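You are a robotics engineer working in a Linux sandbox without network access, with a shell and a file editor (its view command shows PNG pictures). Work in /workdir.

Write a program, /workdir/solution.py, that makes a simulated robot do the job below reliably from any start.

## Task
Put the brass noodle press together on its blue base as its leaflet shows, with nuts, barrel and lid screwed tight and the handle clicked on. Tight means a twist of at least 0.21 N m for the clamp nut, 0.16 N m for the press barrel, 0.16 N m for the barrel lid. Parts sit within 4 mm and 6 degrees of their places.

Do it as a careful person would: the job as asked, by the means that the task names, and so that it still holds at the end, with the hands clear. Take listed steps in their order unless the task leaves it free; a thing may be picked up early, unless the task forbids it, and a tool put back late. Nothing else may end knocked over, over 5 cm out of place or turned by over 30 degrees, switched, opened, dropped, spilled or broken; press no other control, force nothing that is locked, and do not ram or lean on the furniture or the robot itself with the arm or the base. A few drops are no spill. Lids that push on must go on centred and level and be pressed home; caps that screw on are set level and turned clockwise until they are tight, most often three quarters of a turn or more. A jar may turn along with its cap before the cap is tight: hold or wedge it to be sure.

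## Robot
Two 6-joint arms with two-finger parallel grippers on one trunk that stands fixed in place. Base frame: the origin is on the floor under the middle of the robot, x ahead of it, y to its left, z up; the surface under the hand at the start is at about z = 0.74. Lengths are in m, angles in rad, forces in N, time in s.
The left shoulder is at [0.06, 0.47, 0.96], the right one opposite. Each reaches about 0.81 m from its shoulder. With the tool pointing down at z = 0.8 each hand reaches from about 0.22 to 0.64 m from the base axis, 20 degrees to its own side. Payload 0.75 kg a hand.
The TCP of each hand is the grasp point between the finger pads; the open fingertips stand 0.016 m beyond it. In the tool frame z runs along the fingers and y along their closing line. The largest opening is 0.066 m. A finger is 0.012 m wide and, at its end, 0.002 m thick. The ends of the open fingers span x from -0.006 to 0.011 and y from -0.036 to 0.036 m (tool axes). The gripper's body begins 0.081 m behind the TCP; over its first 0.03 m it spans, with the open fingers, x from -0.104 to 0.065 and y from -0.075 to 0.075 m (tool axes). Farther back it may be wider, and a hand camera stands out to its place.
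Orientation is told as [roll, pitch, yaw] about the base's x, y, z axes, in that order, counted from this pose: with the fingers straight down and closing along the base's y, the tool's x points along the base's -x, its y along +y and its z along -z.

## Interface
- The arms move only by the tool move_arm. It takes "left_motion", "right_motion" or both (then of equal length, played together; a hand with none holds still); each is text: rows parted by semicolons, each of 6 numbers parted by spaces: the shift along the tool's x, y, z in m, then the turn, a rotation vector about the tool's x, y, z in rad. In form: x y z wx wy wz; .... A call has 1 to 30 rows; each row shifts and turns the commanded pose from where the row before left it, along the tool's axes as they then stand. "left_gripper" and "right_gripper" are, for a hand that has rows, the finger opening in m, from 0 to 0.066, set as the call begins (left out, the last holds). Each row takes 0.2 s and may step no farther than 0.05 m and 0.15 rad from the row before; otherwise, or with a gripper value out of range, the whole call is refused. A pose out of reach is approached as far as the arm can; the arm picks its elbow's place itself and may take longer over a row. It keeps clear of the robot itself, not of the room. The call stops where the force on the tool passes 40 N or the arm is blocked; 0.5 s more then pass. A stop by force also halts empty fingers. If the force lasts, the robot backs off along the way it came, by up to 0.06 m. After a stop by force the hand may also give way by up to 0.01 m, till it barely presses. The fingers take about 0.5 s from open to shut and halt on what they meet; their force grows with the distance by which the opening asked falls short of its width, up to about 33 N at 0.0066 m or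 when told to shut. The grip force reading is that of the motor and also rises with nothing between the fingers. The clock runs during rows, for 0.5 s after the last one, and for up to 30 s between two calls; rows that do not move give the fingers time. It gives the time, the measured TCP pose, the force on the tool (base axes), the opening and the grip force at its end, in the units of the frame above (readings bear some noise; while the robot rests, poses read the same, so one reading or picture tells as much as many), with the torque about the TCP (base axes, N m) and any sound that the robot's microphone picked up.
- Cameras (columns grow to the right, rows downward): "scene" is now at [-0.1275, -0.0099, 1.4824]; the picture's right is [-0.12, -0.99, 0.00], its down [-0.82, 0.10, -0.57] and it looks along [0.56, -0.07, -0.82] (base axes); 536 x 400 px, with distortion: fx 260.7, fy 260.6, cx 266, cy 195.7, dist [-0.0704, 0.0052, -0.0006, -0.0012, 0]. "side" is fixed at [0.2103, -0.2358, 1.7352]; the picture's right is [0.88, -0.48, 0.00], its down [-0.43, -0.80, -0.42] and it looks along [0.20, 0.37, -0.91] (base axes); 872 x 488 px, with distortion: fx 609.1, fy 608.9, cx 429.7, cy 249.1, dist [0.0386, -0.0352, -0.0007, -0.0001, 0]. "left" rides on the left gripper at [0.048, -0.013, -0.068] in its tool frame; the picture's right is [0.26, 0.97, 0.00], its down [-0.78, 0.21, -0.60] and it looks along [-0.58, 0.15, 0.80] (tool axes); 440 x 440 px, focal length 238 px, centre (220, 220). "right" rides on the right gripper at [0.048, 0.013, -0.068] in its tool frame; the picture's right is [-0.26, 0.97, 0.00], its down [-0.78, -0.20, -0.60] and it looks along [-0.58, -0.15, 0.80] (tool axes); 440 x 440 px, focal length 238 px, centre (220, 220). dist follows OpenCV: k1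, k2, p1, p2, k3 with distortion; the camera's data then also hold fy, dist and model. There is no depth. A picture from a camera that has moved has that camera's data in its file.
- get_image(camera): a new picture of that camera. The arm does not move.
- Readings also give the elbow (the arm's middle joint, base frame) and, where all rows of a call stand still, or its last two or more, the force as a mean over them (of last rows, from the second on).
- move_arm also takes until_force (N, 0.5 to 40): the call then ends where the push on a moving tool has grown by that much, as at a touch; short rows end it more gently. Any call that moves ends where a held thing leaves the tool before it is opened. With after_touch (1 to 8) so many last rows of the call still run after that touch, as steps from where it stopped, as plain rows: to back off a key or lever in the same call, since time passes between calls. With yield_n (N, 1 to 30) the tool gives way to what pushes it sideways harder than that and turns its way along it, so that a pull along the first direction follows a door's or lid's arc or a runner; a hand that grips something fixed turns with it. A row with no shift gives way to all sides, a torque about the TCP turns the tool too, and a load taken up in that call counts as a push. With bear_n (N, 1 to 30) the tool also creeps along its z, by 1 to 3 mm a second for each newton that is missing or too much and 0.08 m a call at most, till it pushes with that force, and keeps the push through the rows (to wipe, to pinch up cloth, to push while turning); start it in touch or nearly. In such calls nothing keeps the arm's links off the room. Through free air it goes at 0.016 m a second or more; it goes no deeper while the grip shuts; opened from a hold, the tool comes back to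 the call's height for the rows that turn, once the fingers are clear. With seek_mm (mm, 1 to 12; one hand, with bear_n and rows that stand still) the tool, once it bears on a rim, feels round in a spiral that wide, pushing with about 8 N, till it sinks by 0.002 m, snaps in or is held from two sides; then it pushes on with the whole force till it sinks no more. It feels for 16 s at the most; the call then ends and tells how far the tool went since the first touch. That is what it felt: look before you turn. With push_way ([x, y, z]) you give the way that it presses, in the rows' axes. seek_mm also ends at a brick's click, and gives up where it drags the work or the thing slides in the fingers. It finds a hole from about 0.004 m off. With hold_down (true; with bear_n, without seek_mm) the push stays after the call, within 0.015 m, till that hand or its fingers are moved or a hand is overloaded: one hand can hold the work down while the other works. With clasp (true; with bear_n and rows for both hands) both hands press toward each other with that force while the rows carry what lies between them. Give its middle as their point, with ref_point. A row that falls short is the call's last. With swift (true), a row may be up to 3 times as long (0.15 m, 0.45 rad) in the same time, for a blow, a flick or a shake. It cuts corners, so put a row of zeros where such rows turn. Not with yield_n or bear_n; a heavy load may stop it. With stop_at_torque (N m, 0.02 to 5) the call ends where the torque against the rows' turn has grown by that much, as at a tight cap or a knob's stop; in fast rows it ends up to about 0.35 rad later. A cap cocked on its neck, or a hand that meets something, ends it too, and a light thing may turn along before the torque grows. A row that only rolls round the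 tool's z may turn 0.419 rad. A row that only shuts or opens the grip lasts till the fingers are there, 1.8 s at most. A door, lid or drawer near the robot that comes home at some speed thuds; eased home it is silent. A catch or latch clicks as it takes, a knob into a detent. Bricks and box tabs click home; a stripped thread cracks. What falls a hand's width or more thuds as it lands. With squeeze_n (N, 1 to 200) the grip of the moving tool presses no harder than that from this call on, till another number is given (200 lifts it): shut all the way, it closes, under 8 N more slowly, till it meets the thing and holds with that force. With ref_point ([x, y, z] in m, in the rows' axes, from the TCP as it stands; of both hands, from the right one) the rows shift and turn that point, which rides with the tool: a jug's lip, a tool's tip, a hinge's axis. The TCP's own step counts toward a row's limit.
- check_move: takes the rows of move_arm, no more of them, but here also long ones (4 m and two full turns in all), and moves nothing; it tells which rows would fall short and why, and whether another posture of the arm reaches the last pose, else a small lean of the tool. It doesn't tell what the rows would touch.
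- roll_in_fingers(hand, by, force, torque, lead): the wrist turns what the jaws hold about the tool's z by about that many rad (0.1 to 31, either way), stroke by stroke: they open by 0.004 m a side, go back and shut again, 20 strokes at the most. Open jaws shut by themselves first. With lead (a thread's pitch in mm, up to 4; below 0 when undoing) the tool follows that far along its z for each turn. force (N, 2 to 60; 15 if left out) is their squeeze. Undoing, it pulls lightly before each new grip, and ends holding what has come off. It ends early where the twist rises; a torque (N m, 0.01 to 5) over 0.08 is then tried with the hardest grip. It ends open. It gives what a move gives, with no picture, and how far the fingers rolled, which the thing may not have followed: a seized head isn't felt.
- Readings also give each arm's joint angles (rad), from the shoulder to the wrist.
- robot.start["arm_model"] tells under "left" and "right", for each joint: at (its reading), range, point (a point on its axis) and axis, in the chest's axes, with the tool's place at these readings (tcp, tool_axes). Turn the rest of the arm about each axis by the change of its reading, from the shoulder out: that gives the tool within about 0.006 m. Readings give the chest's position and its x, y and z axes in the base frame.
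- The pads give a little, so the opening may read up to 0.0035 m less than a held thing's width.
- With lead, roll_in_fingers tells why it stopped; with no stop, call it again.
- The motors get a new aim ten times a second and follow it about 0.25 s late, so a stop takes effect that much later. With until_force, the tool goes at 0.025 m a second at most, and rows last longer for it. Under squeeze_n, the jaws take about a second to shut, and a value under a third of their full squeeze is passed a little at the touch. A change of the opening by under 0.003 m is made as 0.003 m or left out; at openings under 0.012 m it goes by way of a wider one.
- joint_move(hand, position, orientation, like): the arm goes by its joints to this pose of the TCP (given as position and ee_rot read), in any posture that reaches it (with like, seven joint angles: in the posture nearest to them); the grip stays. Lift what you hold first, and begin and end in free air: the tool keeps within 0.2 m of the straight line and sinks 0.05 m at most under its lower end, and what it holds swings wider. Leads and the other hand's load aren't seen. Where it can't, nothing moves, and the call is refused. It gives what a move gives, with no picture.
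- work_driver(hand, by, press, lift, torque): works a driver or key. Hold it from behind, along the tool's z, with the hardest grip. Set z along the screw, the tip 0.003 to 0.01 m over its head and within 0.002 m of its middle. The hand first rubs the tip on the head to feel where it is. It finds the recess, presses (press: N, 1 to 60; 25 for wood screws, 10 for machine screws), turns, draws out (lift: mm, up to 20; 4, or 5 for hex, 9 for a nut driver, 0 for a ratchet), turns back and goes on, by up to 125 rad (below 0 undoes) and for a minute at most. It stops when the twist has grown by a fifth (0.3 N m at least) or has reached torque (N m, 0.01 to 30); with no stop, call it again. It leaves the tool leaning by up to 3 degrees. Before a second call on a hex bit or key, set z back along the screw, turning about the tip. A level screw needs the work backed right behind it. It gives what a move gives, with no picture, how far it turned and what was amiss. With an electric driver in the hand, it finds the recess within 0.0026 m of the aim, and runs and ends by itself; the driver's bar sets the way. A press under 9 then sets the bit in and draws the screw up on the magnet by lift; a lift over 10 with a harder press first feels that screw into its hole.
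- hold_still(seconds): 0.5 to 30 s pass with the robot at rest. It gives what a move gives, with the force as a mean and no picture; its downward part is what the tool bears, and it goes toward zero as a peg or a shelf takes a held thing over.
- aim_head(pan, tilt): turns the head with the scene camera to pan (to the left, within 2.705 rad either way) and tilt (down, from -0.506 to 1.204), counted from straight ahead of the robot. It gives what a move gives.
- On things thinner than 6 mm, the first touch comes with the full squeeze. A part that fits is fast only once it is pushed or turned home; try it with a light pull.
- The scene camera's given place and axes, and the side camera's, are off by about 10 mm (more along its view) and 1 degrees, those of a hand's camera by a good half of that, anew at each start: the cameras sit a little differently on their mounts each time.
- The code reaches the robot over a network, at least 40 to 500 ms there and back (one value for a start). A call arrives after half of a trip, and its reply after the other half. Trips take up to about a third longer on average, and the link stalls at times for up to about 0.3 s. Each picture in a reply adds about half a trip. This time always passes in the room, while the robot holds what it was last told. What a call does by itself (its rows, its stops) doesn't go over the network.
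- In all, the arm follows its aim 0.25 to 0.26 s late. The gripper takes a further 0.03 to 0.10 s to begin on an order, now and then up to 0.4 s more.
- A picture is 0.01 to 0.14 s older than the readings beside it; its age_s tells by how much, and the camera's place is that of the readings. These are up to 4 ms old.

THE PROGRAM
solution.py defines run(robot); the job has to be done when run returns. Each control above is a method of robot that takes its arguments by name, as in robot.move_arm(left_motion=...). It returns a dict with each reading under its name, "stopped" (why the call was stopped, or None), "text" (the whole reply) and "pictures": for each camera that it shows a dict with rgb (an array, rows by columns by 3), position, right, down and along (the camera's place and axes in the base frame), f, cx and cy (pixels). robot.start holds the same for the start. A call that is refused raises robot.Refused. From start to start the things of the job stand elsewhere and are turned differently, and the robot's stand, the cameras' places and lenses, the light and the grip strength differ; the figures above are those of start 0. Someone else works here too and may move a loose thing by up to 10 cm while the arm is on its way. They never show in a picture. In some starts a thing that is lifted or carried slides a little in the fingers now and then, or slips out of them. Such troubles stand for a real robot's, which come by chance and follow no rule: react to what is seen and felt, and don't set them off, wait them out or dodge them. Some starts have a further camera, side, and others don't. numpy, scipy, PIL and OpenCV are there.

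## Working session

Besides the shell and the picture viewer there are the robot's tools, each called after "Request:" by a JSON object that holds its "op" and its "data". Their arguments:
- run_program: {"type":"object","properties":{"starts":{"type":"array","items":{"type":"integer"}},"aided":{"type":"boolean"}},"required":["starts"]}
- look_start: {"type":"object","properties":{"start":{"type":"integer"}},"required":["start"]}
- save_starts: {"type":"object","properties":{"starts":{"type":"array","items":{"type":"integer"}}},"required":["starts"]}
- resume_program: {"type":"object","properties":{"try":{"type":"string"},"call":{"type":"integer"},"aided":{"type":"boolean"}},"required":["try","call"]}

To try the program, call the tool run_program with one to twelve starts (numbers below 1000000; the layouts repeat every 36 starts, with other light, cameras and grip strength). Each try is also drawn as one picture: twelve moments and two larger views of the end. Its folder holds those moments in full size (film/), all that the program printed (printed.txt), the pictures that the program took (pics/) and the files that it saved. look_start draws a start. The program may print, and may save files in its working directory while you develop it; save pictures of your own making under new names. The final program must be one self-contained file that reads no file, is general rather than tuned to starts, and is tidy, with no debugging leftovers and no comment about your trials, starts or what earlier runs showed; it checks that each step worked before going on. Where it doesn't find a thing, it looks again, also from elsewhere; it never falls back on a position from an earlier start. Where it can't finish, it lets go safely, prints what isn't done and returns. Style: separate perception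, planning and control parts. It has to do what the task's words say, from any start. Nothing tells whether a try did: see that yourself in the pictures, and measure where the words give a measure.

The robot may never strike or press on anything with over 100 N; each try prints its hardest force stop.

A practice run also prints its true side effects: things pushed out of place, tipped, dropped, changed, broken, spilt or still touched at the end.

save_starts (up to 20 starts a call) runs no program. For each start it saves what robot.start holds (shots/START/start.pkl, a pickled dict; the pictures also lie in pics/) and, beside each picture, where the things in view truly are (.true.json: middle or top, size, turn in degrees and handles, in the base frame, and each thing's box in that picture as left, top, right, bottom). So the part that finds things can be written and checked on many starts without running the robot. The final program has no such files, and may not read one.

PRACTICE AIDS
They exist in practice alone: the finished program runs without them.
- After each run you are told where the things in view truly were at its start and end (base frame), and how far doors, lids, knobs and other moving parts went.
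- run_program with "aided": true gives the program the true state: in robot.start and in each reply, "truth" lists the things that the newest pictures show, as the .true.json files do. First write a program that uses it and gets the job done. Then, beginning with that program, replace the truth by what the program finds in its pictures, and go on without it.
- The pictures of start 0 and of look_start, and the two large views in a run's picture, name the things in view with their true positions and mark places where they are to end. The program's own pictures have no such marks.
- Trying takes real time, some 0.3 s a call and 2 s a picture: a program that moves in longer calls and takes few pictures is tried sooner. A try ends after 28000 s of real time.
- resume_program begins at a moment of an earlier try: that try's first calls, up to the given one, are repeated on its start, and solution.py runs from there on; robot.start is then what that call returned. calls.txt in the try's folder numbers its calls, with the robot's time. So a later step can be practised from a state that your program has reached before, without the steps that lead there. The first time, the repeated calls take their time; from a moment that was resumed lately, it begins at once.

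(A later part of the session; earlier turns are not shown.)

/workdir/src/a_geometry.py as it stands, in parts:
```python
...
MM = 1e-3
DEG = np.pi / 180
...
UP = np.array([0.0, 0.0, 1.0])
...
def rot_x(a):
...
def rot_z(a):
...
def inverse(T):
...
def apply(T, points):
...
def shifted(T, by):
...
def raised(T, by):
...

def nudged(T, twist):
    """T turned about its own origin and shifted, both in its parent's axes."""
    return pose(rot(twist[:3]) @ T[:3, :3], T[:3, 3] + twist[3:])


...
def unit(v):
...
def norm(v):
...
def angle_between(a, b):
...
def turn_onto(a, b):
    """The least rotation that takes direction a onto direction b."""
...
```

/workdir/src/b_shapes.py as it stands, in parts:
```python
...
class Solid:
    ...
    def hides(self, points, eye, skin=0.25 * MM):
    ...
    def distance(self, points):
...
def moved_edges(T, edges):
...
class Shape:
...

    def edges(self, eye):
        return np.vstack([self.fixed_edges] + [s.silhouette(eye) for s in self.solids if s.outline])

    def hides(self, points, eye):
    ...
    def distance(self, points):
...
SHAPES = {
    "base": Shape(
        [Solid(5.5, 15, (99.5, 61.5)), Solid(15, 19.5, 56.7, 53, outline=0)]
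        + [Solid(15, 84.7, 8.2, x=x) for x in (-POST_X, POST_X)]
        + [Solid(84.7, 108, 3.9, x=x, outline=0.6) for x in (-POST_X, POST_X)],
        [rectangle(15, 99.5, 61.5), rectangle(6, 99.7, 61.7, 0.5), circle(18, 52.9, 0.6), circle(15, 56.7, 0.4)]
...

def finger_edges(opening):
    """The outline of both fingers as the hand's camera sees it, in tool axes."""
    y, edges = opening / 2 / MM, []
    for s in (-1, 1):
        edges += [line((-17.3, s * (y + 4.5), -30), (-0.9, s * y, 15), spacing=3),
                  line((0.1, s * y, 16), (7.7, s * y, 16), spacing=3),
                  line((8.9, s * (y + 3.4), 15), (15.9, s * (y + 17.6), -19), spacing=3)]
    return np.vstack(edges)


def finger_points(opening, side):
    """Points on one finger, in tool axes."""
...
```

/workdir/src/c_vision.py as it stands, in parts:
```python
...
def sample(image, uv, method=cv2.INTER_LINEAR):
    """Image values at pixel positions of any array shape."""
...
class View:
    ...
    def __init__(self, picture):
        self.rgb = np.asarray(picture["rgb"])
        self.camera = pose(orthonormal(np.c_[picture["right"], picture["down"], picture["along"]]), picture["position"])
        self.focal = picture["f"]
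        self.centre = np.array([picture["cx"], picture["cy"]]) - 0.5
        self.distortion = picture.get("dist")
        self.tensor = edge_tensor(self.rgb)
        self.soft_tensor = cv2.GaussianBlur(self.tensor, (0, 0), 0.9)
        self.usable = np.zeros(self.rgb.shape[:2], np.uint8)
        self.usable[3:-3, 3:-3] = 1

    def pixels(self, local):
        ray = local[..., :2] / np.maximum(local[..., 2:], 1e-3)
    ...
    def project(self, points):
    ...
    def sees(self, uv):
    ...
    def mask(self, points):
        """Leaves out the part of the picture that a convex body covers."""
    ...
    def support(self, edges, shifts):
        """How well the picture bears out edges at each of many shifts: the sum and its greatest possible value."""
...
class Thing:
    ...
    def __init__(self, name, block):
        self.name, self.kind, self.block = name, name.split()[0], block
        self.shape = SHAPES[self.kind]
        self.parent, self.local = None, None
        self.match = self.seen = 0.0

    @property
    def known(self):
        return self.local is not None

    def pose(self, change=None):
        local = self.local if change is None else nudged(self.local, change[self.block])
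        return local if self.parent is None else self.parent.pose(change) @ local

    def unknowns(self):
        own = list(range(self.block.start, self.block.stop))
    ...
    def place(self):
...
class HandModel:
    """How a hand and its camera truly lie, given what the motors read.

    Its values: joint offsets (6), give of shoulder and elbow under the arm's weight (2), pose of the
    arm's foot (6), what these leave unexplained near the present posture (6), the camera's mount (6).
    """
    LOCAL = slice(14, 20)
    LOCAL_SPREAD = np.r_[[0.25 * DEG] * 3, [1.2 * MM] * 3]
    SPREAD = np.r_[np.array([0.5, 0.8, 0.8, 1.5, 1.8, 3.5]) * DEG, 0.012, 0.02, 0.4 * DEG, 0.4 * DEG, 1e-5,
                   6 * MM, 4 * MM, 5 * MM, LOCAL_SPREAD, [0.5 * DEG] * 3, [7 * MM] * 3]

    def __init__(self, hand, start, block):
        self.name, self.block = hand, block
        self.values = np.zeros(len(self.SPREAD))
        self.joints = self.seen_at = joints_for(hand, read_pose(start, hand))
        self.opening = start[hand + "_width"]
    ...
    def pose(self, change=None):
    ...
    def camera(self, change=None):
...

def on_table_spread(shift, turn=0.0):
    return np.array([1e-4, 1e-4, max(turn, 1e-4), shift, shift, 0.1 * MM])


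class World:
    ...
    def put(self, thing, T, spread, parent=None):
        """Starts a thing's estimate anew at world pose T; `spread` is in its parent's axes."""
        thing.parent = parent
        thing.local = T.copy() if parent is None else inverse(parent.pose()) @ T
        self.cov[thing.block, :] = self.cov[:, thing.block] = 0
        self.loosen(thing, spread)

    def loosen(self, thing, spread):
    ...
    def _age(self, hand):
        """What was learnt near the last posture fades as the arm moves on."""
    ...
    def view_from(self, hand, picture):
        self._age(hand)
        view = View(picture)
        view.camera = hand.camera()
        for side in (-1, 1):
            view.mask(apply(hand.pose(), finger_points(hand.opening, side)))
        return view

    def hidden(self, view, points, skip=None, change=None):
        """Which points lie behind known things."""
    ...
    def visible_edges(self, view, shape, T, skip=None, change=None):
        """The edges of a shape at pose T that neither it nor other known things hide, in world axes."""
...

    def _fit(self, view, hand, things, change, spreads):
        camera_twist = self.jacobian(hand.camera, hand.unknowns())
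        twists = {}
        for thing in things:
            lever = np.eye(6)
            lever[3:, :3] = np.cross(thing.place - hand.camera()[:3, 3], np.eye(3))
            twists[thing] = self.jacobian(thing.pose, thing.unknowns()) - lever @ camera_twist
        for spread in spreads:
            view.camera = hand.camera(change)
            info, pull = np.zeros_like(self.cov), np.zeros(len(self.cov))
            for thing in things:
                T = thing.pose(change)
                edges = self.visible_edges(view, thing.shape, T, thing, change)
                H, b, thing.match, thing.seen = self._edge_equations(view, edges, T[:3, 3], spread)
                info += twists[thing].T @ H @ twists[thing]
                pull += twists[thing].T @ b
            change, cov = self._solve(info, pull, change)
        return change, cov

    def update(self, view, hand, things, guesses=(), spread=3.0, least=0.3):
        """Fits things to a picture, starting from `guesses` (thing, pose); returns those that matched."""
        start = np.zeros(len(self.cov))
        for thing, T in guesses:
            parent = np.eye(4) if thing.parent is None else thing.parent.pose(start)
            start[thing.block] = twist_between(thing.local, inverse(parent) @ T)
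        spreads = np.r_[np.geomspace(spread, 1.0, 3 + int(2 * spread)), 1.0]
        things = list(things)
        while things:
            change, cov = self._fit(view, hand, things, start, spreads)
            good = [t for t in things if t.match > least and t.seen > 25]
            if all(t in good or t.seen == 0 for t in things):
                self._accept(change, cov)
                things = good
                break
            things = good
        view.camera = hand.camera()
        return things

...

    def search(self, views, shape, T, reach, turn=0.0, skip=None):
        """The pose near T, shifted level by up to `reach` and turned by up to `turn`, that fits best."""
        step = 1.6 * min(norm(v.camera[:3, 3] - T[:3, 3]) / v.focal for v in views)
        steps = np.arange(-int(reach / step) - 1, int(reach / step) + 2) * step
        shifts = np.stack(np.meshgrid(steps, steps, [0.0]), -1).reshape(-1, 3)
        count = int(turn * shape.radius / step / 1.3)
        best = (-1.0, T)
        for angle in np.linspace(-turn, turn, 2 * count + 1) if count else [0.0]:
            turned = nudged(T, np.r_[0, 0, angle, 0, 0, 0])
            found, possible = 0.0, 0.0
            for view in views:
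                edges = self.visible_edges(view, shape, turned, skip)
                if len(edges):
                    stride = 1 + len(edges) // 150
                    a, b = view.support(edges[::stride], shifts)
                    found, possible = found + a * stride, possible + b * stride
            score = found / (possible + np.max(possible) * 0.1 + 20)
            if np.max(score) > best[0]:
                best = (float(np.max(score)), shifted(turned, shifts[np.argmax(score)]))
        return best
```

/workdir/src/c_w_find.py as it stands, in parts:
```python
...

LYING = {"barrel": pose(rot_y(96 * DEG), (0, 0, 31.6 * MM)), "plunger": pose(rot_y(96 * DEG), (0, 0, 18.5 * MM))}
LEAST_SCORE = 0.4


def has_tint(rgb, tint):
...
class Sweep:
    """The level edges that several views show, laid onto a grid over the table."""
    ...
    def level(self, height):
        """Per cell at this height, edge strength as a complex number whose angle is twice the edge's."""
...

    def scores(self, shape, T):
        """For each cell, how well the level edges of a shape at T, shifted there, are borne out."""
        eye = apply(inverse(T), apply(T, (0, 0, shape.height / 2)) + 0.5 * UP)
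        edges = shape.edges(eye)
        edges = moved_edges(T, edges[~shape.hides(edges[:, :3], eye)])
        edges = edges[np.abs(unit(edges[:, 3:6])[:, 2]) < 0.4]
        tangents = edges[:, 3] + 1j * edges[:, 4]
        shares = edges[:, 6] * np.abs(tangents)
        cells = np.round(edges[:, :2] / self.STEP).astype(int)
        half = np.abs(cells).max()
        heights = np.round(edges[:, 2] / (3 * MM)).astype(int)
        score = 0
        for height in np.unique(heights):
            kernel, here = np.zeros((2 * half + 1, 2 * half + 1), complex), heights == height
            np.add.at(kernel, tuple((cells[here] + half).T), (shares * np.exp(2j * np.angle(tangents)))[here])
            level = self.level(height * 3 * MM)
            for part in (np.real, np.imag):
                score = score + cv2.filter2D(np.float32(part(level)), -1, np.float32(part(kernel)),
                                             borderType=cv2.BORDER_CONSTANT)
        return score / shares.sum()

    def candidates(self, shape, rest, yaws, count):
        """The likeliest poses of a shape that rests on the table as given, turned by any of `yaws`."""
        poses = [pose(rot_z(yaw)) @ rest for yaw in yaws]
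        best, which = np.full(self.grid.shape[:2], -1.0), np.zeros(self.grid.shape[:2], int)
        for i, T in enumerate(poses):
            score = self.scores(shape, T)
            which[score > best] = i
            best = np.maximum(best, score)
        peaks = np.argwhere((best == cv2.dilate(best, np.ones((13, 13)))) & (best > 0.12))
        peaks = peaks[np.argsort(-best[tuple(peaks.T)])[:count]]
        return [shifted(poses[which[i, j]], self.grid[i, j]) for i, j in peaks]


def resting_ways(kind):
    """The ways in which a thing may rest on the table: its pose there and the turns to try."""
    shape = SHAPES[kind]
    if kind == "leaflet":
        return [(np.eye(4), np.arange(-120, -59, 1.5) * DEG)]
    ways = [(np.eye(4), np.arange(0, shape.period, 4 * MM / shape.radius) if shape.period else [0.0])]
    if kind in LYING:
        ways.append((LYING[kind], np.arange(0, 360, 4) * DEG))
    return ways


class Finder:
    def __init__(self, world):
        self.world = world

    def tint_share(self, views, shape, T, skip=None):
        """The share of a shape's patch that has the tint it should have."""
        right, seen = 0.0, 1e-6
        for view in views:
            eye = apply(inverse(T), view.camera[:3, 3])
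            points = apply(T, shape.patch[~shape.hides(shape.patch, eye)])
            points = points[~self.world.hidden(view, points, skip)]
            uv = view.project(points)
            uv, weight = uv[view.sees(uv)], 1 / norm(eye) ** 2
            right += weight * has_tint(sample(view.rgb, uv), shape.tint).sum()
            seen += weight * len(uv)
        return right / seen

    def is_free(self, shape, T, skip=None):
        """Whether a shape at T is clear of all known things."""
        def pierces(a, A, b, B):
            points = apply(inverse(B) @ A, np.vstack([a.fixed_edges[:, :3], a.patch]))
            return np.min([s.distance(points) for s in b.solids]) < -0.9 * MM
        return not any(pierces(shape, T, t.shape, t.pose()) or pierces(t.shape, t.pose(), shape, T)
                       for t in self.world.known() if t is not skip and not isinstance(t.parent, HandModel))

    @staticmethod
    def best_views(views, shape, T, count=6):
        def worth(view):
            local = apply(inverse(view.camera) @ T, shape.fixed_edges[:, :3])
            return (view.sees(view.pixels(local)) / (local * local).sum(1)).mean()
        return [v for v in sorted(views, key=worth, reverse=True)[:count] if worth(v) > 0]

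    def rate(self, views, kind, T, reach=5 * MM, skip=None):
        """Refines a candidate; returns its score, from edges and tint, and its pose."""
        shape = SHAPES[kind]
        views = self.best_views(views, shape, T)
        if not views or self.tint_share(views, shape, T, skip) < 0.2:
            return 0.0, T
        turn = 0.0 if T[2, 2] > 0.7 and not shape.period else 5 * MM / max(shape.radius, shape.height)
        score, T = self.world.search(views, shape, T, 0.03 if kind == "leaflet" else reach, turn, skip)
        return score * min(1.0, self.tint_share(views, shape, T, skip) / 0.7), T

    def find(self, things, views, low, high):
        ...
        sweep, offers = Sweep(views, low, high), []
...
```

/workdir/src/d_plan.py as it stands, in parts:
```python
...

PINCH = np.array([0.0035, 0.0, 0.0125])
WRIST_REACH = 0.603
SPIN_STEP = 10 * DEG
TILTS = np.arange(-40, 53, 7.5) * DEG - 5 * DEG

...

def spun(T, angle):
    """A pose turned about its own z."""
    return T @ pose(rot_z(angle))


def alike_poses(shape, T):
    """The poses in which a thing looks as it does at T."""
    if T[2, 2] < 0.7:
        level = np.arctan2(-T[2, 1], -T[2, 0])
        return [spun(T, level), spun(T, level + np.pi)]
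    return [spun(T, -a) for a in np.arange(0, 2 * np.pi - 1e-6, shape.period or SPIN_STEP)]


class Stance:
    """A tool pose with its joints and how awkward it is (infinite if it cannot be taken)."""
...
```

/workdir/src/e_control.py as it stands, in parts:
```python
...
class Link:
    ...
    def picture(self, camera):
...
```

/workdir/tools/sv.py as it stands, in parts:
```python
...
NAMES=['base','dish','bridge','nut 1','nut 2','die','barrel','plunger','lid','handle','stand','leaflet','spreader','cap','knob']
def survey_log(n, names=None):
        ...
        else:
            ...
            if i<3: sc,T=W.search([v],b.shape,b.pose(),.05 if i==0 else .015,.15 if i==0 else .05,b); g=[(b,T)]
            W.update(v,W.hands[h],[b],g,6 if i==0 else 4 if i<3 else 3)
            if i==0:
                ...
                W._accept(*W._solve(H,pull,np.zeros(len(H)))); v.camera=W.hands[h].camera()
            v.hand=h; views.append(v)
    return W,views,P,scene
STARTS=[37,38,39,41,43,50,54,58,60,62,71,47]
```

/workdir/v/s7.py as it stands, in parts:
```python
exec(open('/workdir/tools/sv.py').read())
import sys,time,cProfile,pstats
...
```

View /workdir/v/m.png

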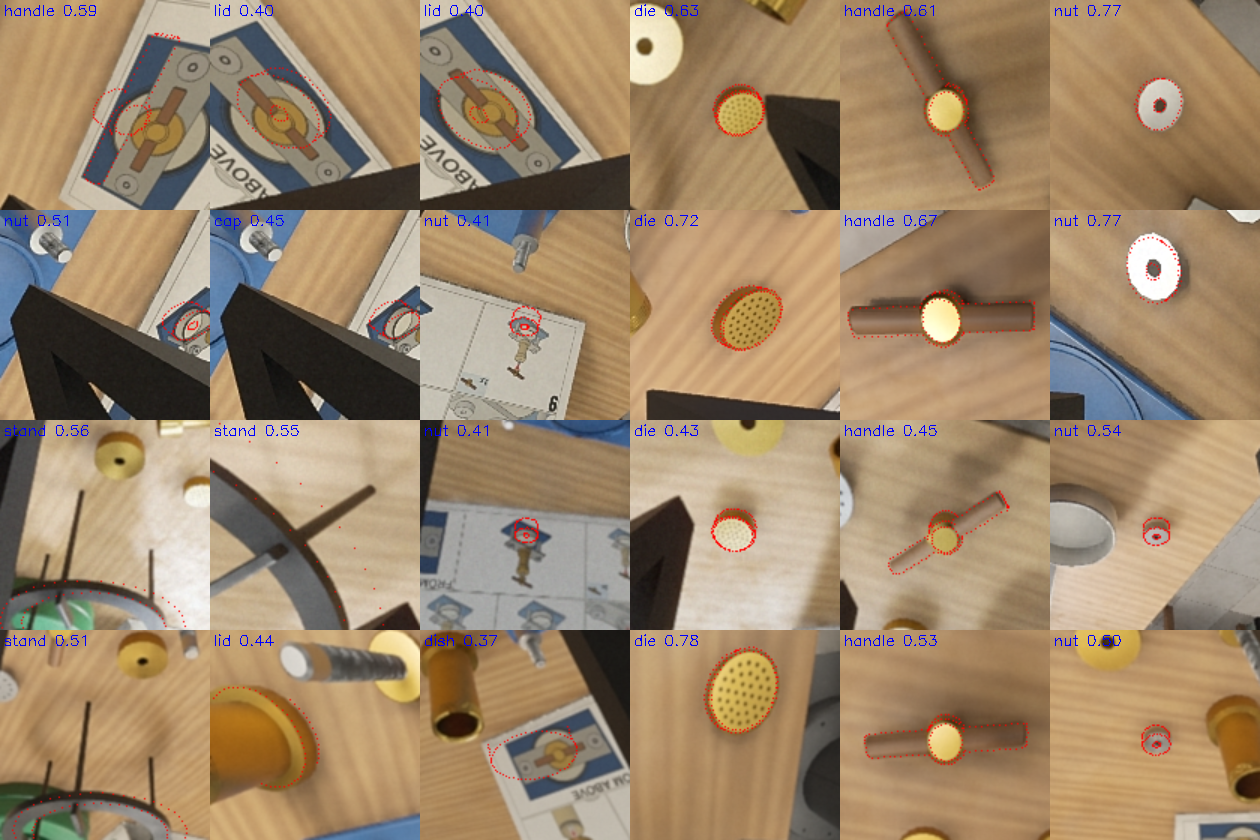

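```bash
cd /workdir && grep -E "st .* rep|==|true|stopp|heard" runs/014_start16/printed.txt | cut -c1-210 | tail -62; python3 - <<'EOF'
import pickle
s,c,_=pickle.load(open('/workdir/runs/014_start16/log.pkl','rb'))
print({r.get('stopped') for n,k,r in c}); print([ (k,type(v).__name__) for k,v in c[-5][2].items()])
EOF
```

```text
  st 170 rep 1 140 t 289.1 [-0.1 -1.7 98.7] lean [0.4 0.6] w 0.043 F [-7.5, -13.6, 1.3] M [0.05, -0.01, 0.19] lag [  8.  21. -14.  -5.  10.   3.]
  true barrel [  1.  -1. 147.] -106.0 0 [0.839, 0.934]
  st 182 rep 2 47 t 313.0 [-0.1  0.6 98.9] lean [-0.6 -0.4] w 0.0435 F [6.2, 7.6, 6.4] M [0.06, 0.16, 0.18] lag [  0.  -8.  21. -12.  -7.   9.]
  st 183 rep 2 93 t 315.8 [ 0.1 -0.1 98.1] lean [-0.3  0.1] w 0.0434 F [-3.3, -6.3, 3.5] M [0.34, 0.11, 0.09] lag [  2.   7.   9.  -0.  -4. -11.]
  st 184 rep 2 140 t 318.4 [-0.4 -0.6 98. ] lean [0.8 0.3] w 0.0432 F [-5.6, -11.3, 2.3] M [0.18, -0.13, 0.17] lag [  9.  28. -26.   1.  22.  -7.]
  true barrel [  1.  -1. 146.] 109.0 0 [0.839, 0.934]
  st 194 rep 3 47 t 336.2 [ 0.3 -1.2 97.8] lean [-0.2 -0. ] w 0.0429 F [6.0, 6.7, 1.8] M [0.21, 0.03, 0.14] lag [  2.  -1.  10. -12.  -2.   9.]
  st 195 rep 3 93 t 338.9 [ 0.5 -1.8 97.6] lean [-0.1  0.2] w 0.0427 F [-6.4, -9.2, 0.3] M [0.21, -0.16, 0.12] lag [ 3. 17. -8. -7.  5.  4.]
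  st 196 rep 3 140 t 341.5 [-0.4 -2.5 97.4] lean [0.6 0.6] w 0.0427 F [-9.9, -16.5, -0.1] M [0.58, -0.15, 0.17] lag [  8.  24. -19.  -7.  12.  -1.]
  true barrel [  1.  -1. 145.] -46.0 0 [0.838, 0.933]
  st 207 rep 4 47 t 361.5 [ 0.3  0.  96.2] lean [-0.3 -0.2] w 0.0434 F [6.3, 6.7, 3.6] M [0.13, 0.38, 0.13] lag [  2.  -2.  11. -15.   0.   3.]
  st 208 rep 4 93 t 364.1 [ 0.4 -1.3 96.1] lean [0.1 0.1] w 0.0434 F [-4.8, -8.9, -0.1] M [0.03, -0.08, 0.13] lag [  4.  20. -12.  -8.  14.   7.]
  st 209 rep 4 140 t 366.7 [-1.  -1.6 95.7] lean [0.6 0.6] w 0.0434 F [-7.2, -15.0, 0.2] M [0.25, -0.2, 0.76] lag [  8.  28. -25.  -2.  24.  12.]
  true barrel [  1.  -0. 144.] 170.0 0 [0.837, 0.932]
   [220] stopped in row 6 (right hand): the torque grew by the amount asked; the commanded pose is now the measured one
  st 220 rep 5 47 t 389.7 [-0.8 -1.6 94.1] lean [-0.3 -0.7] w 0.043 F [-10.0, -9.5, -4.9] M [0.04, -0.17, -0.15] lag [0. 0. 0. 0. 0. 0.]
  true barrel [  1.  -1. 144.] 171.0 0 [0.837, 0.932]
   [229] stopped in row 7 (right hand): the torque grew by the amount asked; the commanded pose is now the measured one
  st 229 rep 6 47 t 402.6 [ 2.4 -0.8 94.4] lean [-0.3 -0.8] w 0.043 F [-9.3, -10.0, 0.6] M [-0.01, -0.13, -0.22] lag [0. 0. 0. 0. 0. 0.]
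  true barrel [  1.  -1. 144.] 171.0 0 [0.837, 0.932]
== plunger right cost 1.0 tilt 22 call 234
  true plunger [  2.  -1. 174.] 80.0 0 [0.851, 0.977]
== lid right cost 2.1 tilt 22 call 269
  true lid [  3.    1.9 201. ] 91.0 0 [0.932, 0.951]
  st 297 rep 0 55 t 511.2 [  1.8   1.4 191.9] lean [-0.4 -0.2] w 0.0546 F [1.4, 1.3, -2.6] M [0.09, 0.0, 0.07] lag [  7.   7.   1. -16.   2.  18.]
  st 298 rep 0 110 t 513.8 [  0.5  -0.5 193.7] lean [0.5 0.7] w 0.0546 F [-7.5, -13.3, -4.5] M [0.04, 0.04, 0.1] lag [ 11.  22.  -6. -17.  10.  21.]
  true lid [  1.  -1. 194.] -20.0 0 [0.924, 0.943]
  st 308 rep 1 43 t 533.2 [  0.2  -2.  193.7] lean [-0.1 -1. ] w 0.0554 F [9.8, 11.3, 2.4] M [0.05, 0.08, 0.18] lag [ -1.   9.  -9. -15.  17.  23.]
  st 309 rep 1 87 t 535.9 [  0.3  -2.5 193.2] lean [ 0.1 -0.4] w 0.0552 F [-4.0, -5.6, 0.4] M [-0.19, -0.3, 0.19] lag [  3.  31. -34. -12.  35.  31.]
  st 310 rep 1 130 t 538.5 [ -0.4  -1.3 192.6] lean [0.7 0.8] w 0.0552 F [-7.0, -13.7, 0.5] M [0.52, -0.07, 0.17] lag [  9.  24. -17. -10.  20.  17.]
  true lid [  1.  -1. 193.] -148.0 0 [0.924, 0.943]
  st 319 rep 2 47 t 557.3 [  2.   -2.5 192.5] lean [-0.5 -0. ] w 0.0514 F [8.9, 8.7, 2.1] M [0.01, 0.15, 0.17] lag [  3.   4.   2. -21.  -4.  20.]
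  st 320 rep 2 93 t 560.0 [ -0.2  -5.6 192.5] lean [-0.3  0.4] w 0.0514 F [-6.7, -9.4, 0.2] M [0.17, -0.07, 0.19] lag [ -1.  25. -19. -15.  10.  22.]
  st 321 rep 2 140 t 562.6 [ -4.4  -5.3 192.4] lean [0.8 1.2] w 0.051 F [-9.4, -13.8, 0.5] M [0.52, -0.16, 0.23] lag [  2.  20.  -7. -14.  12.  17.]
  true lid [ -0.  -1. 192.] 86.0 0 [0.923, 0.942]
  st 332 rep 3 47 t 586.0 [  1.1  -2.2 192.1] lean [-0.4 -0.4] w 0.0512 F [6.4, 7.3, 5.7] M [0.17, 0.46, 0.13] lag [  1.   4.   1. -23.   2.  16.]
  st 333 rep 3 93 t 589.5 [ -0.4  -2.5 192. ] lean [ 0.1 -0.4] w 0.0512 F [-5.3, -7.9, 2.8] M [0.15, -0.12, 0.14] lag [  2.  26. -25. -11.  30.  19.]
  st 334 rep 3 140 t 592.5 [ -2.4  -2.9 191.9] lean [1.1 0.8] w 0.0512 F [-7.2, -13.3, 1.2] M [0.4, -0.04, 0.16] lag [  6.  37. -37.  -9.  38.  14.]
  true lid [ -1.   0. 192.] -47.0 0 [0.922, 0.941]
  st 343 rep 4 47 t 612.1 [  0.6  -2.2 191.1] lean [-0.4 -0.5] w 0.0514 F [6.2, 6.4, 1.7] M [0.08, 0.23, 0.13] lag [  1.   2.   5. -25.  -1.  21.]
  st 344 rep 4 93 t 614.8 [  0.1  -2.9 191. ] lean [-0.1  0. ] w 0.0512 F [-4.9, -7.9, 0.0] M [0.13, -0.03, 0.17] lag [  3.  24. -18. -18.  19.  22.]
  st 345 rep 4 140 t 617.4 [ -1.   -2.4 190.3] lean [0.9 1.2] w 0.0512 F [-6.8, -15.2, -0.3] M [0.46, -0.19, 0.14] lag [  9.  25. -16. -12.  19.  13.]
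  true lid [ -1.   0. 191.] 177.0 0 [0.921, 0.94]
  st 354 rep 5 43 t 636.5 [  0.5  -2.2 189.7] lean [-0.5 -0.2] w 0.0512 F [8.0, 9.3, 2.6] M [-0.09, 0.19, 0.12] lag [  0.   1.   7. -15.  -3.  14.]
  st 355 rep 5 87 t 639.1 [  0.1  -2.7 189.7] lean [0.  0.2] w 0.0512 F [-6.5, -9.4, 0.5] M [0.0, -0.13, 0.17] lag [  3.  23. -16. -11.  14.  15.]
  st 356 rep 5 130 t 641.7 [ -0.8  -1.7 189.7] lean [0.8 1.1] w 0.0512 F [-8.4, -15.9, -0.3] M [0.44, -0.17, 0.19] lag [ 10.  18.  -4. -12.   7.   9.]
  true lid [ -1.   0. 190.] 44.0 0 [0.921, 0.94]
  st 367 rep 6 43 t 661.6 [ -0.6  -1.  189.7] lean [-0.1 -0.6] w 0.0515 F [8.2, 8.1, 4.2] M [-0.04, 0.03, 0.3] lag [  1.   2.   4. -18.   8.  25.]
   [368] stopped in row 6 (right hand): the torque grew by the amount asked; the commanded pose is now the measured one
  st 368 rep 6 87 t 663.5 [ -0.2  -0.9 189.4] lean [-0.3 -0.6] w 0.0518 F [3.0, 4.8, 2.0] M [-0.21, -0.05, -0.09] lag [0. 0. 0. 0. 0. 0.]
  true lid [  0.   0. 190.] -20.0 0 [0.92, 0.939]
   [378] stopped in row 8 (right hand): the torque grew by the amount asked; the commanded pose is now the measured one
  st 378 rep 7 43 t 682.8 [  1.1  -1.9 188.4] lean [-0.4 -0.7] w 0.0514 F [-9.7, -8.9, -3.4] M [-0.06, -0.21, -0.19] lag [0. 0. 0. 0. 0. 0.]
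  true lid [ -1.   0. 190.] -20.0 0 [0.92, 0.939]
== handle right cost 1.1 tilt 22 call 383
  true handle [  0.   2. 245.] 90.0 1 [0.97, 1.0]
  true plunger [ -1.   0. 174.] 78.0 1 [0.851, 0.978]
   [407] heard: snap
  true handle [  1.  -1. 239.] 91.0 1 [0.964, 0.995]
  true plunger [ -0.  -1. 174.] 78.0 1 [0.851, 0.977]
  true handle [ -1.  -1. 239.] 92.0 0 [0.965, 0.993]
  true plunger [ -1.  -1. 174.] 79.0 0 [0.851, 0.977]
{None, 'stopped in row 8 (right hand): the torque grew by the amount asked; the commanded pose is now the measured one', 'stopped in row 6 (right hand): the torque grew by the amount asked; the commanded pose is now the measured one', 'stopped in row 7 (right hand): the torque grew by the amount asked; the commanded pose is now the measured one'}
[('stopped', 'NoneType'), ('text', 'str'), ('time_s', 'float'), ('left_position', 'list'), ('left_ee_rot', 'list'), ('left_contact_force', 'list'), ('left_torque', 'list'), ('left_width', 'float'), ('left_grip_force', 'float'), ('left_joint angles', 'list'), ('left_elbow', 'list'), ('right_position', 'list'), ('right_ee_rot', 'list'), ('right_contact_force', 'list'), ('right_torque', 'list'), ('right_width', 'float'), ('right_grip_force', 'float'), ('right_joint angles', 'list'), ('right_elbow', 'list'), ("right joints allow a turn about the tool's z of", 'list'), ('chest position', 'list'), ('chest axes', 'list'), ('head pan, tilt', 'list'), ('truth', 'list'), ('pictures', 'dict')]
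```

```bash
cd /workdir && python3 - <<'EOF'
import pickle
s,c,_=pickle.load(open('/workdir/runs/014_start16/log.pkl','rb'))
for i in list(range(217,233))+list(range(366,373)):
    n,k,r=c[i]
    if n=='move_arm':
        m=k['right_motion'].split(';'); print(i+1,len(m),m[0][:28],k.get('right_gripper'),r['right_position'],r['right_contact_force'],r['right_width'],bool(r['stopped']))
EOF
grep -rhoE "stopped in row [0-9]+.*" runs/*/printed.txt | sed -E 's/row [0-9]+//' | sort | uniq -c | cut -c1-260; grep -rhE "out of reach|short" runs/*/printed.txt | head -5 | cut -c1-300
```

```text
218 1 -0.00151 -0.00155 -0.00559 0 None [0.4281, -0.0283, 0.9228] [-10.3, -11.9, -2.8] 0.0622 False
219 3 0.00000 0.00000 0.00000 0.00 0.0 [0.4291, -0.0278, 0.923] [-11.4, -11.3, -0.1] 0.0442 False
220 10 0.00508 -0.00078 -0.00059 0. None [0.428, -0.0274, 0.9211] [-10.0, -9.5, -4.9] 0.043 True
221 1 0.00000 0.00000 0.00000 0.00 None [0.428, -0.0274, 0.9212] [-9.7, -9.6, -4.8] 0.043 False
222 3 0.00000 0.00000 0.00000 0.00 0.062 [0.4278, -0.0272, 0.9212] [-0.7, 0.4, 0.4] 0.0621 False
224 8 -0.00604 -0.00169 -0.01961 0 None [0.4281, -0.0254, 0.9434] [0.8, 1.7, 3.0] 0.0621 False
226 3 0.00301 -0.00362 0.00418 -0. 0.062 [0.4297, -0.0316, 0.9284] [-10.9, -12.0, -2.2] 0.0621 False
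227 1 -0.00565 0.00418 0.00112 0.0 None [0.4291, -0.0299, 0.9234] [9.5, 9.0, 2.2] 0.0621 False
228 3 0.00000 0.00000 0.00000 0.00 0.0 [0.4292, -0.0297, 0.9229] [2.3, 2.3, 0.1] 0.044 False
229 10 0.00733 -0.00028 0.01460 -0. None [0.4281, -0.031, 0.921] [-9.3, -10.0, 0.6] 0.043 True
230 1 0.00000 0.00000 0.00000 0.00 None [0.4282, -0.031, 0.921] [-10.2, -9.4, -0.3] 0.0429 False
231 3 0.00000 0.00000 0.00000 0.00 0.062 [0.4281, -0.0305, 0.9211] [1.0, 1.3, 0.1] 0.0618 False
233 13 -0.00458 -0.00213 -0.01011 - None [0.4286, -0.0289, 0.955] [12.5, 13.2, 1.5] 0.0618 False
367 10 0.00368 0.00211 0.00011 0.03 None [0.429, -0.0273, 0.9494] [8.2, 8.1, 4.2] 0.0515 False
368 10 0.00487 0.00314 0.00928 0.01 None [0.4289, -0.027, 0.9499] [3.0, 4.8, 2.0] 0.0518 True
369 1 0.00000 0.00000 0.00000 0.00 None [0.429, -0.0269, 0.9499] [2.8, 3.8, 2.2] 0.0517 False
370 3 0.00000 0.00000 0.00000 0.00 0.066 [0.4289, -0.0264, 0.9499] [3.2, 4.7, 2.0] 0.0658 False
372 30 -0.00039 0.00043 0.00014 -0. None [0.4276, -0.0274, 0.9702] [-8.4, -10.8, -3.0] 0.0658 False
373 1 0.00014 0.00038 -0.00065 -0. None [0.4284, -0.0263, 0.9708] [0.3, 0.4, 0.4] 0.0658 False
      1 stopped in  (left hand): the held thing left the tool; the commanded pose is now the measured one
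      1 stopped in  (left hand): the torque grew by the amount asked; the commanded pose is now the measured one
      1 stopped in  (right hand): the held thing left the tool; the commanded pose is now the measured one
      8 stopped in  (right hand): the torque grew by the amount asked; the commanded pose is now the measured one
left hand would fall short: row 1 (row 1: the arm is stretched; short by 0.25 m and 0.0 rad; no clear posture reaches the last pose from here)
```

```bash
cd /workdir && cp -r src src_old1 && python3 - <<'EOF'
s=open('/workdir/src/c_vision.py').read()
def rep(a,b,n=1):
    global s
    assert s.count(a)>=1,a
    s=s.replace(a,b)
rep('''        self.usable[3:-3, 3:-3] = 1
''','''        self.usable[3:-3, 3:-3] = 1
        self.hand = self.joints = None
''')
rep('''        self.match = self.seen = 0.0

    @property
    def known(self):
        return self.local is not None
''','''        self.match = self.seen = 0.0
        self.missed = False

    @property
    def known(self):
        return self.local is not None and (self.parent is None or self.parent.known)

    @property
    def held(self):
        return isinstance(self.parent, HandModel)
''')
rep('''    LOCAL = slice(14, 20)
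''','''    known = True
    LOCAL = slice(14, 20)
''')
rep('''        thing.parent = parent
''','''        thing.parent, thing.missed = parent, False
''')
rep('''        view.camera = hand.camera()
        for side in (-1, 1):
            view.mask(apply(hand.pose(), finger_points(hand.opening, side)))
        return view
''','''        view.camera, view.hand, view.joints = hand.camera(), hand, hand.joints
        for side in (-1, 1):
            view.mask(apply(hand.pose(), finger_points(hand.opening, side)))
        return view

    def refit(self, views, things):
        """Fits things and cameras to earlier pictures once more."""
        for view in views:
            now, view.hand.joints = view.hand.joints, view.joints
            self._age(view.hand)
            self.update(view, things)
            view.hand.joints = now
''')
rep('''    def _fit(self, view, hand, things, change, spreads):
''','''    def _fit(self, view, things, change, spreads):
        hand = view.hand
''')
rep('def update(self, view, hand, things,','def update(self, view, things,')
rep('self._fit(view, hand, things, start, spreads)','self._fit(view, things, start, spreads)')
rep('''        view.camera = hand.camera()
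        return things
''','''        view.camera = view.hand.camera()
        return things
''')
a=s.index('    def search(')
s=s[:a]+'''    def search(self, views, shape, T, reach, turn=0.0, skip=None, frame=None):
        """The score and pose that fit best near T, shifted in the xy plane of `frame` and turned about its z."""
        frame = pose(p=shape.middle(T)) if frame is None else frame
        step = max(1.6 * min(norm(v.camera[:3, 3] - frame[:3, 3]) / v.focal for v in views), reach / 32)
        steps = np.arange(-int(reach / step) - 1, int(reach / step) + 2) * step
        shifts = np.stack(np.meshgrid(steps, steps, [0.0]), -1).reshape(-1, 3) @ frame[:3, :3].T
        count = min(int(turn * max(shape.radius, shape.height / 2) / step / 1.3), 12)
        best = (-1.0, T)
        for angle in np.linspace(-turn, turn, 2 * count + 1) if count else [0.0]:
            turned = spun(frame, angle) @ inverse(frame) @ T
            found, possible = 0.0, 0.0
            for view in views:
                edges = self.visible_edges(view, shape, turned, skip)
                if len(edges):
                    stride = 1 + len(edges) // 150
                    a, b = view.support(edges[::stride], shifts)
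                    found, possible = found + a * stride, possible + b * stride
            score = found / (possible + np.max(possible) * 0.1 + 20)
            if np.max(score) > best[0]:
                best = (float(np.max(score)), shifted(turned, shifts[np.argmax(score)]))
        return best
'''
open('/workdir/src/c_vision.py','w').write(s)

s=open('/workdir/src/a_geometry.py').read()
rep('''def nudged(T, twist):''','''def spun(T, angle):
    """A pose turned about its own z."""
    return T @ pose(rot_z(angle))


def levelled(T):
    return pose(turn_onto(T[:3, 2], UP) @ T[:3, :3], T[:3, 3])


def is_upright(T):
    return T[2, 2] > 0.7


def nudged(T, twist):''')
open('/workdir/src/a_geometry.py','w').write(s)

s=open('/workdir/src/b_shapes.py').read()
rep('''    def edges(self, eye):
''','''    def middle(self, T):
        return apply(T, (0, 0, self.height / 2))

    def outline(self, T):
        return apply(T, self.fixed_edges[:, :3])

    def edges(self, eye):
''')
open('/workdir/src/b_shapes.py','w').write(s)

s=open('/workdir/src/c_w_find.py').read()
a=s.index('    def scores('); b=s.index('    def candidates(')
s=s[:a]+'''    def scores(self, shape, T):
        """For each cell, how well the level edges of a shape at T, shifted there, are borne out."""
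        eye = apply(inverse(T), shape.middle(T) + 0.5 * UP)
        edges = shape.edges(eye)
        edges = moved_edges(T, edges[~shape.hides(edges[:, :3], eye)])
        edges = edges[np.abs(unit(edges[:, 3:6])[:, 2]) < 0.4]
        edges = edges[::1 + len(edges) // 70]
        tangents = edges[:, 3] + 1j * edges[:, 4]
        shares = edges[:, 6] * np.abs(tangents)
        factors = np.complex64(shares / shares.sum() * np.exp(-2j * np.angle(tangents)))
        score = np.zeros(self.grid.shape[:2], np.complex64)
        for factor, point in zip(factors, edges[:, :3]):
            cell = np.round(point[:2] / self.STEP).astype(int)
            here, there = (tuple(slice(max(0, d), max(0, n + min(0, d))) for d, n in zip(sign * cell, score.shape))
                           for sign in (-1, 1))
            score[here] += factor * self.level(round(point[2] / (3 * MM)) * 3 * MM)[there]
        return score.real

'''+s[b:]
rep('LEAST_SCORE = 0.4\n','')
rep('np.arange(0, 360, 4) * DEG','np.arange(0, 360, 5) * DEG')
rep('4 * MM / shape.radius','5 * MM / shape.radius')
a=s.index('class Finder:')
s=s[:a]+'''class Finder:
    """Finds things in views, and follows the parts from picture to picture."""

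    def __init__(self, world):
        self.world = world

    def parts(self):
        return [t for t in self.world.known() if t.name in PARTS]

    def tints(self, view, shape, T, skip):
        """For each visible point of a shape's patch, whether it has the tint it should have."""
        points = apply(T, shape.patch[~shape.hides(shape.patch, apply(inverse(T), view.camera[:3, 3]))])
        uv = view.project(points[~self.world.hidden(view, points, skip)])
        return has_tint(sample(view.rgb, uv[view.sees(uv)]), shape.tint)

    def tint_share(self, views, shape, T, skip):
        counts = [(tints.sum(), len(tints)) for tints in (self.tints(v, shape, T, skip) for v in views)]
        right, seen = np.array([1 / norm(v.camera[:3, 3] - T[:3, 3]) ** 2 for v in views]) @ counts
        return right / (seen + 1e-6)

    def is_free(self, shape, T):
        """Whether a shape at T keeps out of all known things."""
        def pierces(a, A, b, B):
            points = apply(inverse(B) @ A, np.vstack([a.fixed_edges[:, :3], a.patch]))
            return np.min([s.distance(points) for s in b.solids]) < -0.9 * MM
        return not any(pierces(shape, T, t.shape, t.pose()) or pierces(t.shape, t.pose(), shape, T)
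                       for t in self.world.known())

    @staticmethod
    def best_views(views, shape, T, count=6):
        def worth(view):
            local = shape.outline(inverse(view.camera) @ T)
            return (view.sees(view.pixels(local)) / (local * local).sum(1)).mean()
        return [v for v in sorted(views, key=worth, reverse=True)[:count] if worth(v) > 0]

    def rate(self, views, shape, T, reach, skip=None):
        """Refines a likely pose; returns its score, from edges and tint, and the better pose."""
        views = self.best_views(views, shape, T)
        if not views:
            return 0.0, T
        turn = min(reach, 0.012) / max(shape.radius, shape.height) if shape.period or not is_upright(T) else 0.0
        score, T = self.world.search(views, shape, T, reach, turn, skip)
        return score * min(1.0, self.tint_share(views, shape, T, skip) / 0.7), T

    def find(self, things, views, low, high, least, level=0.0):
        """Gives places to the unknown things that the views show in a box, standing `level` over the table."""
        things = [t for t in things if not t.known]
        sweep, offers = Sweep(views, low, high), []
        for kind in sorted({t.kind for t in things}):
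            shape = SHAPES[kind]
            for rest, yaws in resting_ways(kind):
                for T in sweep.candidates(shape, raised(rest, level), yaws, 5 if len(yaws) > 1 else 12):
                    if self.is_free(shape, T):
                        offers.append((*self.rate(views, shape, T, 0.03 if kind == "leaflet" else 5 * MM), kind))
        for score, T, kind in sorted(offers, key=lambda offer: -offer[0]):
            thing = next((t for t in things if t.kind == kind and not t.known), None)
            if thing and score > least and self.is_free(thing.shape, T):
                self.world.put(thing, T, on_table_spread(2.5 * MM, 2 * DEG, 2 * MM if level else 0))

    def find_on_table(self, things, views, low, high):
        """Takes the plain things first, and the faint ones once these have set the cameras right."""
        self.find(things, views, low, high, 0.6)
        self.world.refit(views, self.parts())
        self.find(things, views, low, high, 0.45)
        self.world.refit(views, [t for t in self.parts() if t in things or t.name == "base"])

    def align(self, view, thing, reach, turn):
        """Fits a camera whose pose may be far off to one thing; tells whether that worked."""
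        _, T = self.world.search([view], thing.shape, thing.pose(), reach, turn, thing)
        return bool(self.world.update(view, [thing], [(thing, T)], 4 + 40 * reach, least=0.45))

    def _guess_in_hand(self, view, thing):
        """Where a held thing lies if it has slid or swung between the pads, else None."""
        frame = view.hand.pose() @ pose(rot_x(np.pi / 2), PINCH)
        near, _ = self.world.search([view], thing.shape, thing.pose(), 1.5 * MM, 2 * DEG, thing, frame)
        far, T = self.world.search([view], thing.shape, thing.pose(), 14 * MM, 20 * DEG, thing, frame)
        return T if far > max(1.2 * near, 0.4) else None

    def follow(self, view):
        """Updates the parts from a picture, and marks those that aren't where they were."""
        world, parts, guesses = self.world, self.parts(), []
        for thing in parts:
            if thing.parent is view.hand:
                world.loosen(thing, IN_HAND_SPREAD / 2)
                T = self._guess_in_hand(view, thing)
                if T is not None:
                    world.put(thing, T, IN_HAND_SPREAD * 1.5, view.hand)
        for spread in (3.0, 6.0):
            matched = world.update(view, [t for t in parts if not t.missed and not self._faded(view, t)], guesses, spread)
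            if any(not t.held for t in matched):
                break
        for thing in parts:
            plain = thing.seen > 150 and norm(thing.place - view.camera[:3, 3]) < 0.3
            if thing.parent is None and (thing.missed or self._faded(view, thing) or plain and thing not in matched):
                thing.missed = True
                self.pick_up_trail(view, thing)
        return matched

    def _faded(self, view, thing):
        """Whether a thing on the table is plainly not in the picture, going by its tint."""
        if thing.parent is not None or norm(thing.place - view.camera[:3, 3]) > 0.35:
            return False
        tints = self.tints(view, thing.shape, thing.pose(), thing)
        return len(tints) > 12 and tints.mean() < 0.15

    def pick_up_trail(self, view, thing, reach=0.015, parent=None):
        """Looks for a thing close to where it should be."""
        score, T = self.rate([view], thing.shape, thing.pose(), reach, thing)
        if score > 0.45:
            self.world.put(thing, T, on_table_spread(2 * MM, 2 * DEG), parent)
            thing.missed = not self.world.update(view, [thing])
'''
rep('''LYING = {''','''PARTS = ("base", "dish", "bridge", "nut 1", "nut 2", "die", "barrel", "plunger", "lid", "handle")
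BYSTANDERS = ("leaflet", "stand", "spreader", "cap", "knob")
IN_HAND_SPREAD = np.r_[1.5 * DEG, 2.5 * DEG, 1.5 * DEG, 1.2 * MM, 0.5 * MM, 1.2 * MM]
LYING = {''')
rep('''world, parts, guesses = self.world, self.parts(), []''','''world, parts = self.world, self.parts()''')
rep('''t)], guesses, spread)''','''t)], spread=spread)''')
open('/workdir/src/c_w_find.py','w').write(s)
s=open('/workdir/src/c_vision.py').read()
rep('''def on_table_spread(shift, turn=0.0):
    return np.array([1e-4, 1e-4, max(turn, 1e-4), shift, shift, 0.1 * MM])''','''def on_table_spread(shift, turn=0.0, rise=0.0):
    return np.maximum([0, 0, turn, shift, shift, rise], 1e-4)''')
open('/workdir/src/c_vision.py','w').write(s)
s=open('/workdir/src/b_shapes.py').read()
rep('''def finger_edges(''','''PINCH = np.array([0.0035, 0.0, 0.0125])


def finger_edges(''')
open('/workdir/src/b_shapes.py','w').write(s)
s=open('/workdir/tools/sv.py').read()
rep('W.update(v,W.hands[h],[b],g','W.update(v,[b],g')
open('/workdir/tools/sv.py','w').write(s)
EOF
cat > v/s6.py <<'EOF'
exec(open('/workdir/tools/sv.py').read())
import sys,time
for n in [int(a) for a in sys.argv[1:]] or STARTS:
    W,views,P,scene=survey_log(n,NAMES); F=Finder(W); t0=time.time(); b=W['base'].place[:2]
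    F.find([W['leaflet']],views,b+(.12,-.25),b+(.45,.25),.3)
    F.find_on_table([t for t in W.things.values() if t.name!='leaflet'],views,b-(.35,.65),b+(.35,.42))
    def err(kind,T):
        es=[norm(apply(T,(0,0,SHAPES[kind].height/2))-apply(Q,(0,0,SHAPES[kind].height/2)))+ .05*angle_between(T[:3,2],Q[:3,2]) for k,Q in P.items() if k.split()[0]==kind]
        return min(es)/MM if es else -1
    print(n,'%.0fs'%(time.time()-t0),' '.join('%s %.2f/%.0f'%(t.name[:3],F.rate(views,t.shape,t.pose(),.002,t)[0],err(t.kind,t.pose())) if t.known else t.name[:3]+' --' for t in list(W.things.values())[1:]))
EOF
python3 v/s6.py 37 38 39 41 43 50 > v/o1 2>&1 & python3 v/s6.py 54 58 60 62 71 47 > v/o2 2>&1; wait; cat v/o1 v/o2
```

```text
Traceback (most recent call last):
  File "/workdir/v/s6.py", line 6, in <module>
    F.find_on_table([t for t in W.things.values() if t.name!='leaflet'],views,b-(.35,.65),b+(.35,.42))
    ~~~~~~~~~~~~~~~^^^^^^^^^^^^^^^^^^^^^^^^^^^^^^^^^^^^^^^^^^^^^^^^^^^^^^^^^^^^^^^^^^^^^^^^^^^^^^^^^^^
  File "<string>", line 951, in find_on_table
  File "<string>", line 655, in refit
AttributeError: 'str' object has no attribute 'joints'. Did you mean: 'join'?
Traceback (most recent call last):
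  File "/workdir/v/s6.py", line 6, in <module>
    F.find_on_table([t for t in W.things.values() if t.name!='leaflet'],views,b-(.35,.65),b+(.35,.42))
    ~~~~~~~~~~~~~~~^^^^^^^^^^^^^^^^^^^^^^^^^^^^^^^^^^^^^^^^^^^^^^^^^^^^^^^^^^^^^^^^^^^^^^^^^^^^^^^^^^^
  File "<string>", line 951, in find_on_table
  File "<string>", line 655, in refit
AttributeError: 'str' object has no attribute 'joints'. Did you mean: 'join'?
```

```bash
cd /workdir && sed -i 's/v.hand=h; views.append/views.append/' tools/sv.py; python3 v/s6.py 37 38 39 41 43 50 > v/o1 2>&1 & python3 v/s6.py 54 58 60 62 71 47 > v/o2 2>&1; wait; cat v/o1 v/o2
```

```text
37 59s dis 0.78/0 bri 0.78/0 nut 0.80/1 nut 0.74/1 die 0.80/1 bar 0.62/2 plu 0.73/1 lid 0.73/1 han 0.56/0 sta 0.70/1 lea 0.78/0 spr 0.72/1 cap 0.64/1 kno 0.68/2
38 32s dis 0.82/1 bri 0.80/1 nut 0.83/0 nut 0.81/1 die 0.72/2 bar 0.72/2 plu 0.75/1 lid 0.79/0 han 0.64/0 sta 0.72/3 lea 0.74/3 spr 0.77/3 cap 0.70/3 kno 0.71/2
39 35s dis 0.82/3 bri 0.77/2 nut 0.83/1 nut 0.79/1 die 0.73/2 bar 0.68/3 plu 0.78/2 lid 0.77/2 han 0.66/0 sta 0.75/3 lea 0.70/5 spr 0.73/2 cap 0.63/4 kno 0.68/5
41 47s dis 0.82/0 bri 0.79/0 nut 0.82/1 nut 0.78/1 die 0.70/1 bar 0.76/2 plu 0.66/2 lid 0.83/1 han 0.60/1 sta 0.72/3 lea 0.76/1 spr 0.74/3 cap 0.63/1 kno 0.65/1
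43 41s dis 0.81/1 bri 0.76/1 nut 0.75/1 nut 0.75/1 die 0.80/1 bar 0.70/0 plu 0.72/1 lid 0.74/2 han 0.56/1 sta 0.67/3 lea 0.76/2 spr 0.67/2 cap 0.57/3 kno --
50 45s dis 0.82/1 bri 0.79/0 nut 0.81/1 nut 0.79/0 die 0.77/0 bar 0.75/1 plu 0.75/1 lid 0.73/1 han 0.67/0 sta 0.71/1 lea 0.76/0 spr 0.74/0 cap 0.67/1 kno 0.70/2
54 44s dis 0.78/2 bri 0.77/1 nut 0.78/1 nut 0.72/2 die 0.75/1 bar 0.74/1 plu 0.71/1 lid 0.81/1 han 0.55/1 sta 0.71/0 lea 0.68/3 spr 0.71/1 cap 0.68/2 kno 0.64/1
58 41s dis 0.83/1 bri 0.80/1 nut 0.81/0 nut 0.73/1 die 0.83/1 bar 0.62/1 plu 0.73/0 lid 0.79/0 han 0.63/1 sta 0.72/1 lea 0.79/1 spr 0.77/2 cap 0.72/1 kno 0.70/2
60 41s dis 0.75/2 bri 0.78/2 nut 0.79/1 nut 0.79/1 die -- bar 0.60/1 plu 0.72/2 lid 0.71/2 han 0.48/2 sta 0.66/6 lea 0.69/1 spr 0.58/4 cap 0.55/5 kno --
62 48s dis 0.84/1 bri 0.79/1 nut 0.80/1 nut 0.81/1 die 0.74/1 bar 0.68/2 plu 0.77/0 lid 0.76/1 han 0.71/2 sta 0.72/2 lea 0.82/2 spr 0.76/3 cap 0.68/2 kno 0.71/3
71 46s dis 0.83/0 bri 0.79/2 nut 0.80/1 nut 0.68/1 die 0.81/2 bar 0.70/2 plu 0.73/1 lid 0.76/2 han 0.61/3 sta 0.68/4 lea 0.76/2 spr 0.71/3 cap 0.63/4 kno 0.69/4
47 46s dis 0.81/0 bri 0.77/0 nut 0.79/0 nut 0.78/1 die 0.69/0 bar 0.66/1 plu 0.74/1 lid 0.74/1 han 0.63/1 sta 0.75/1 lea 0.73/0 spr 0.72/0 cap 0.68/1 kno 0.72/0
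```

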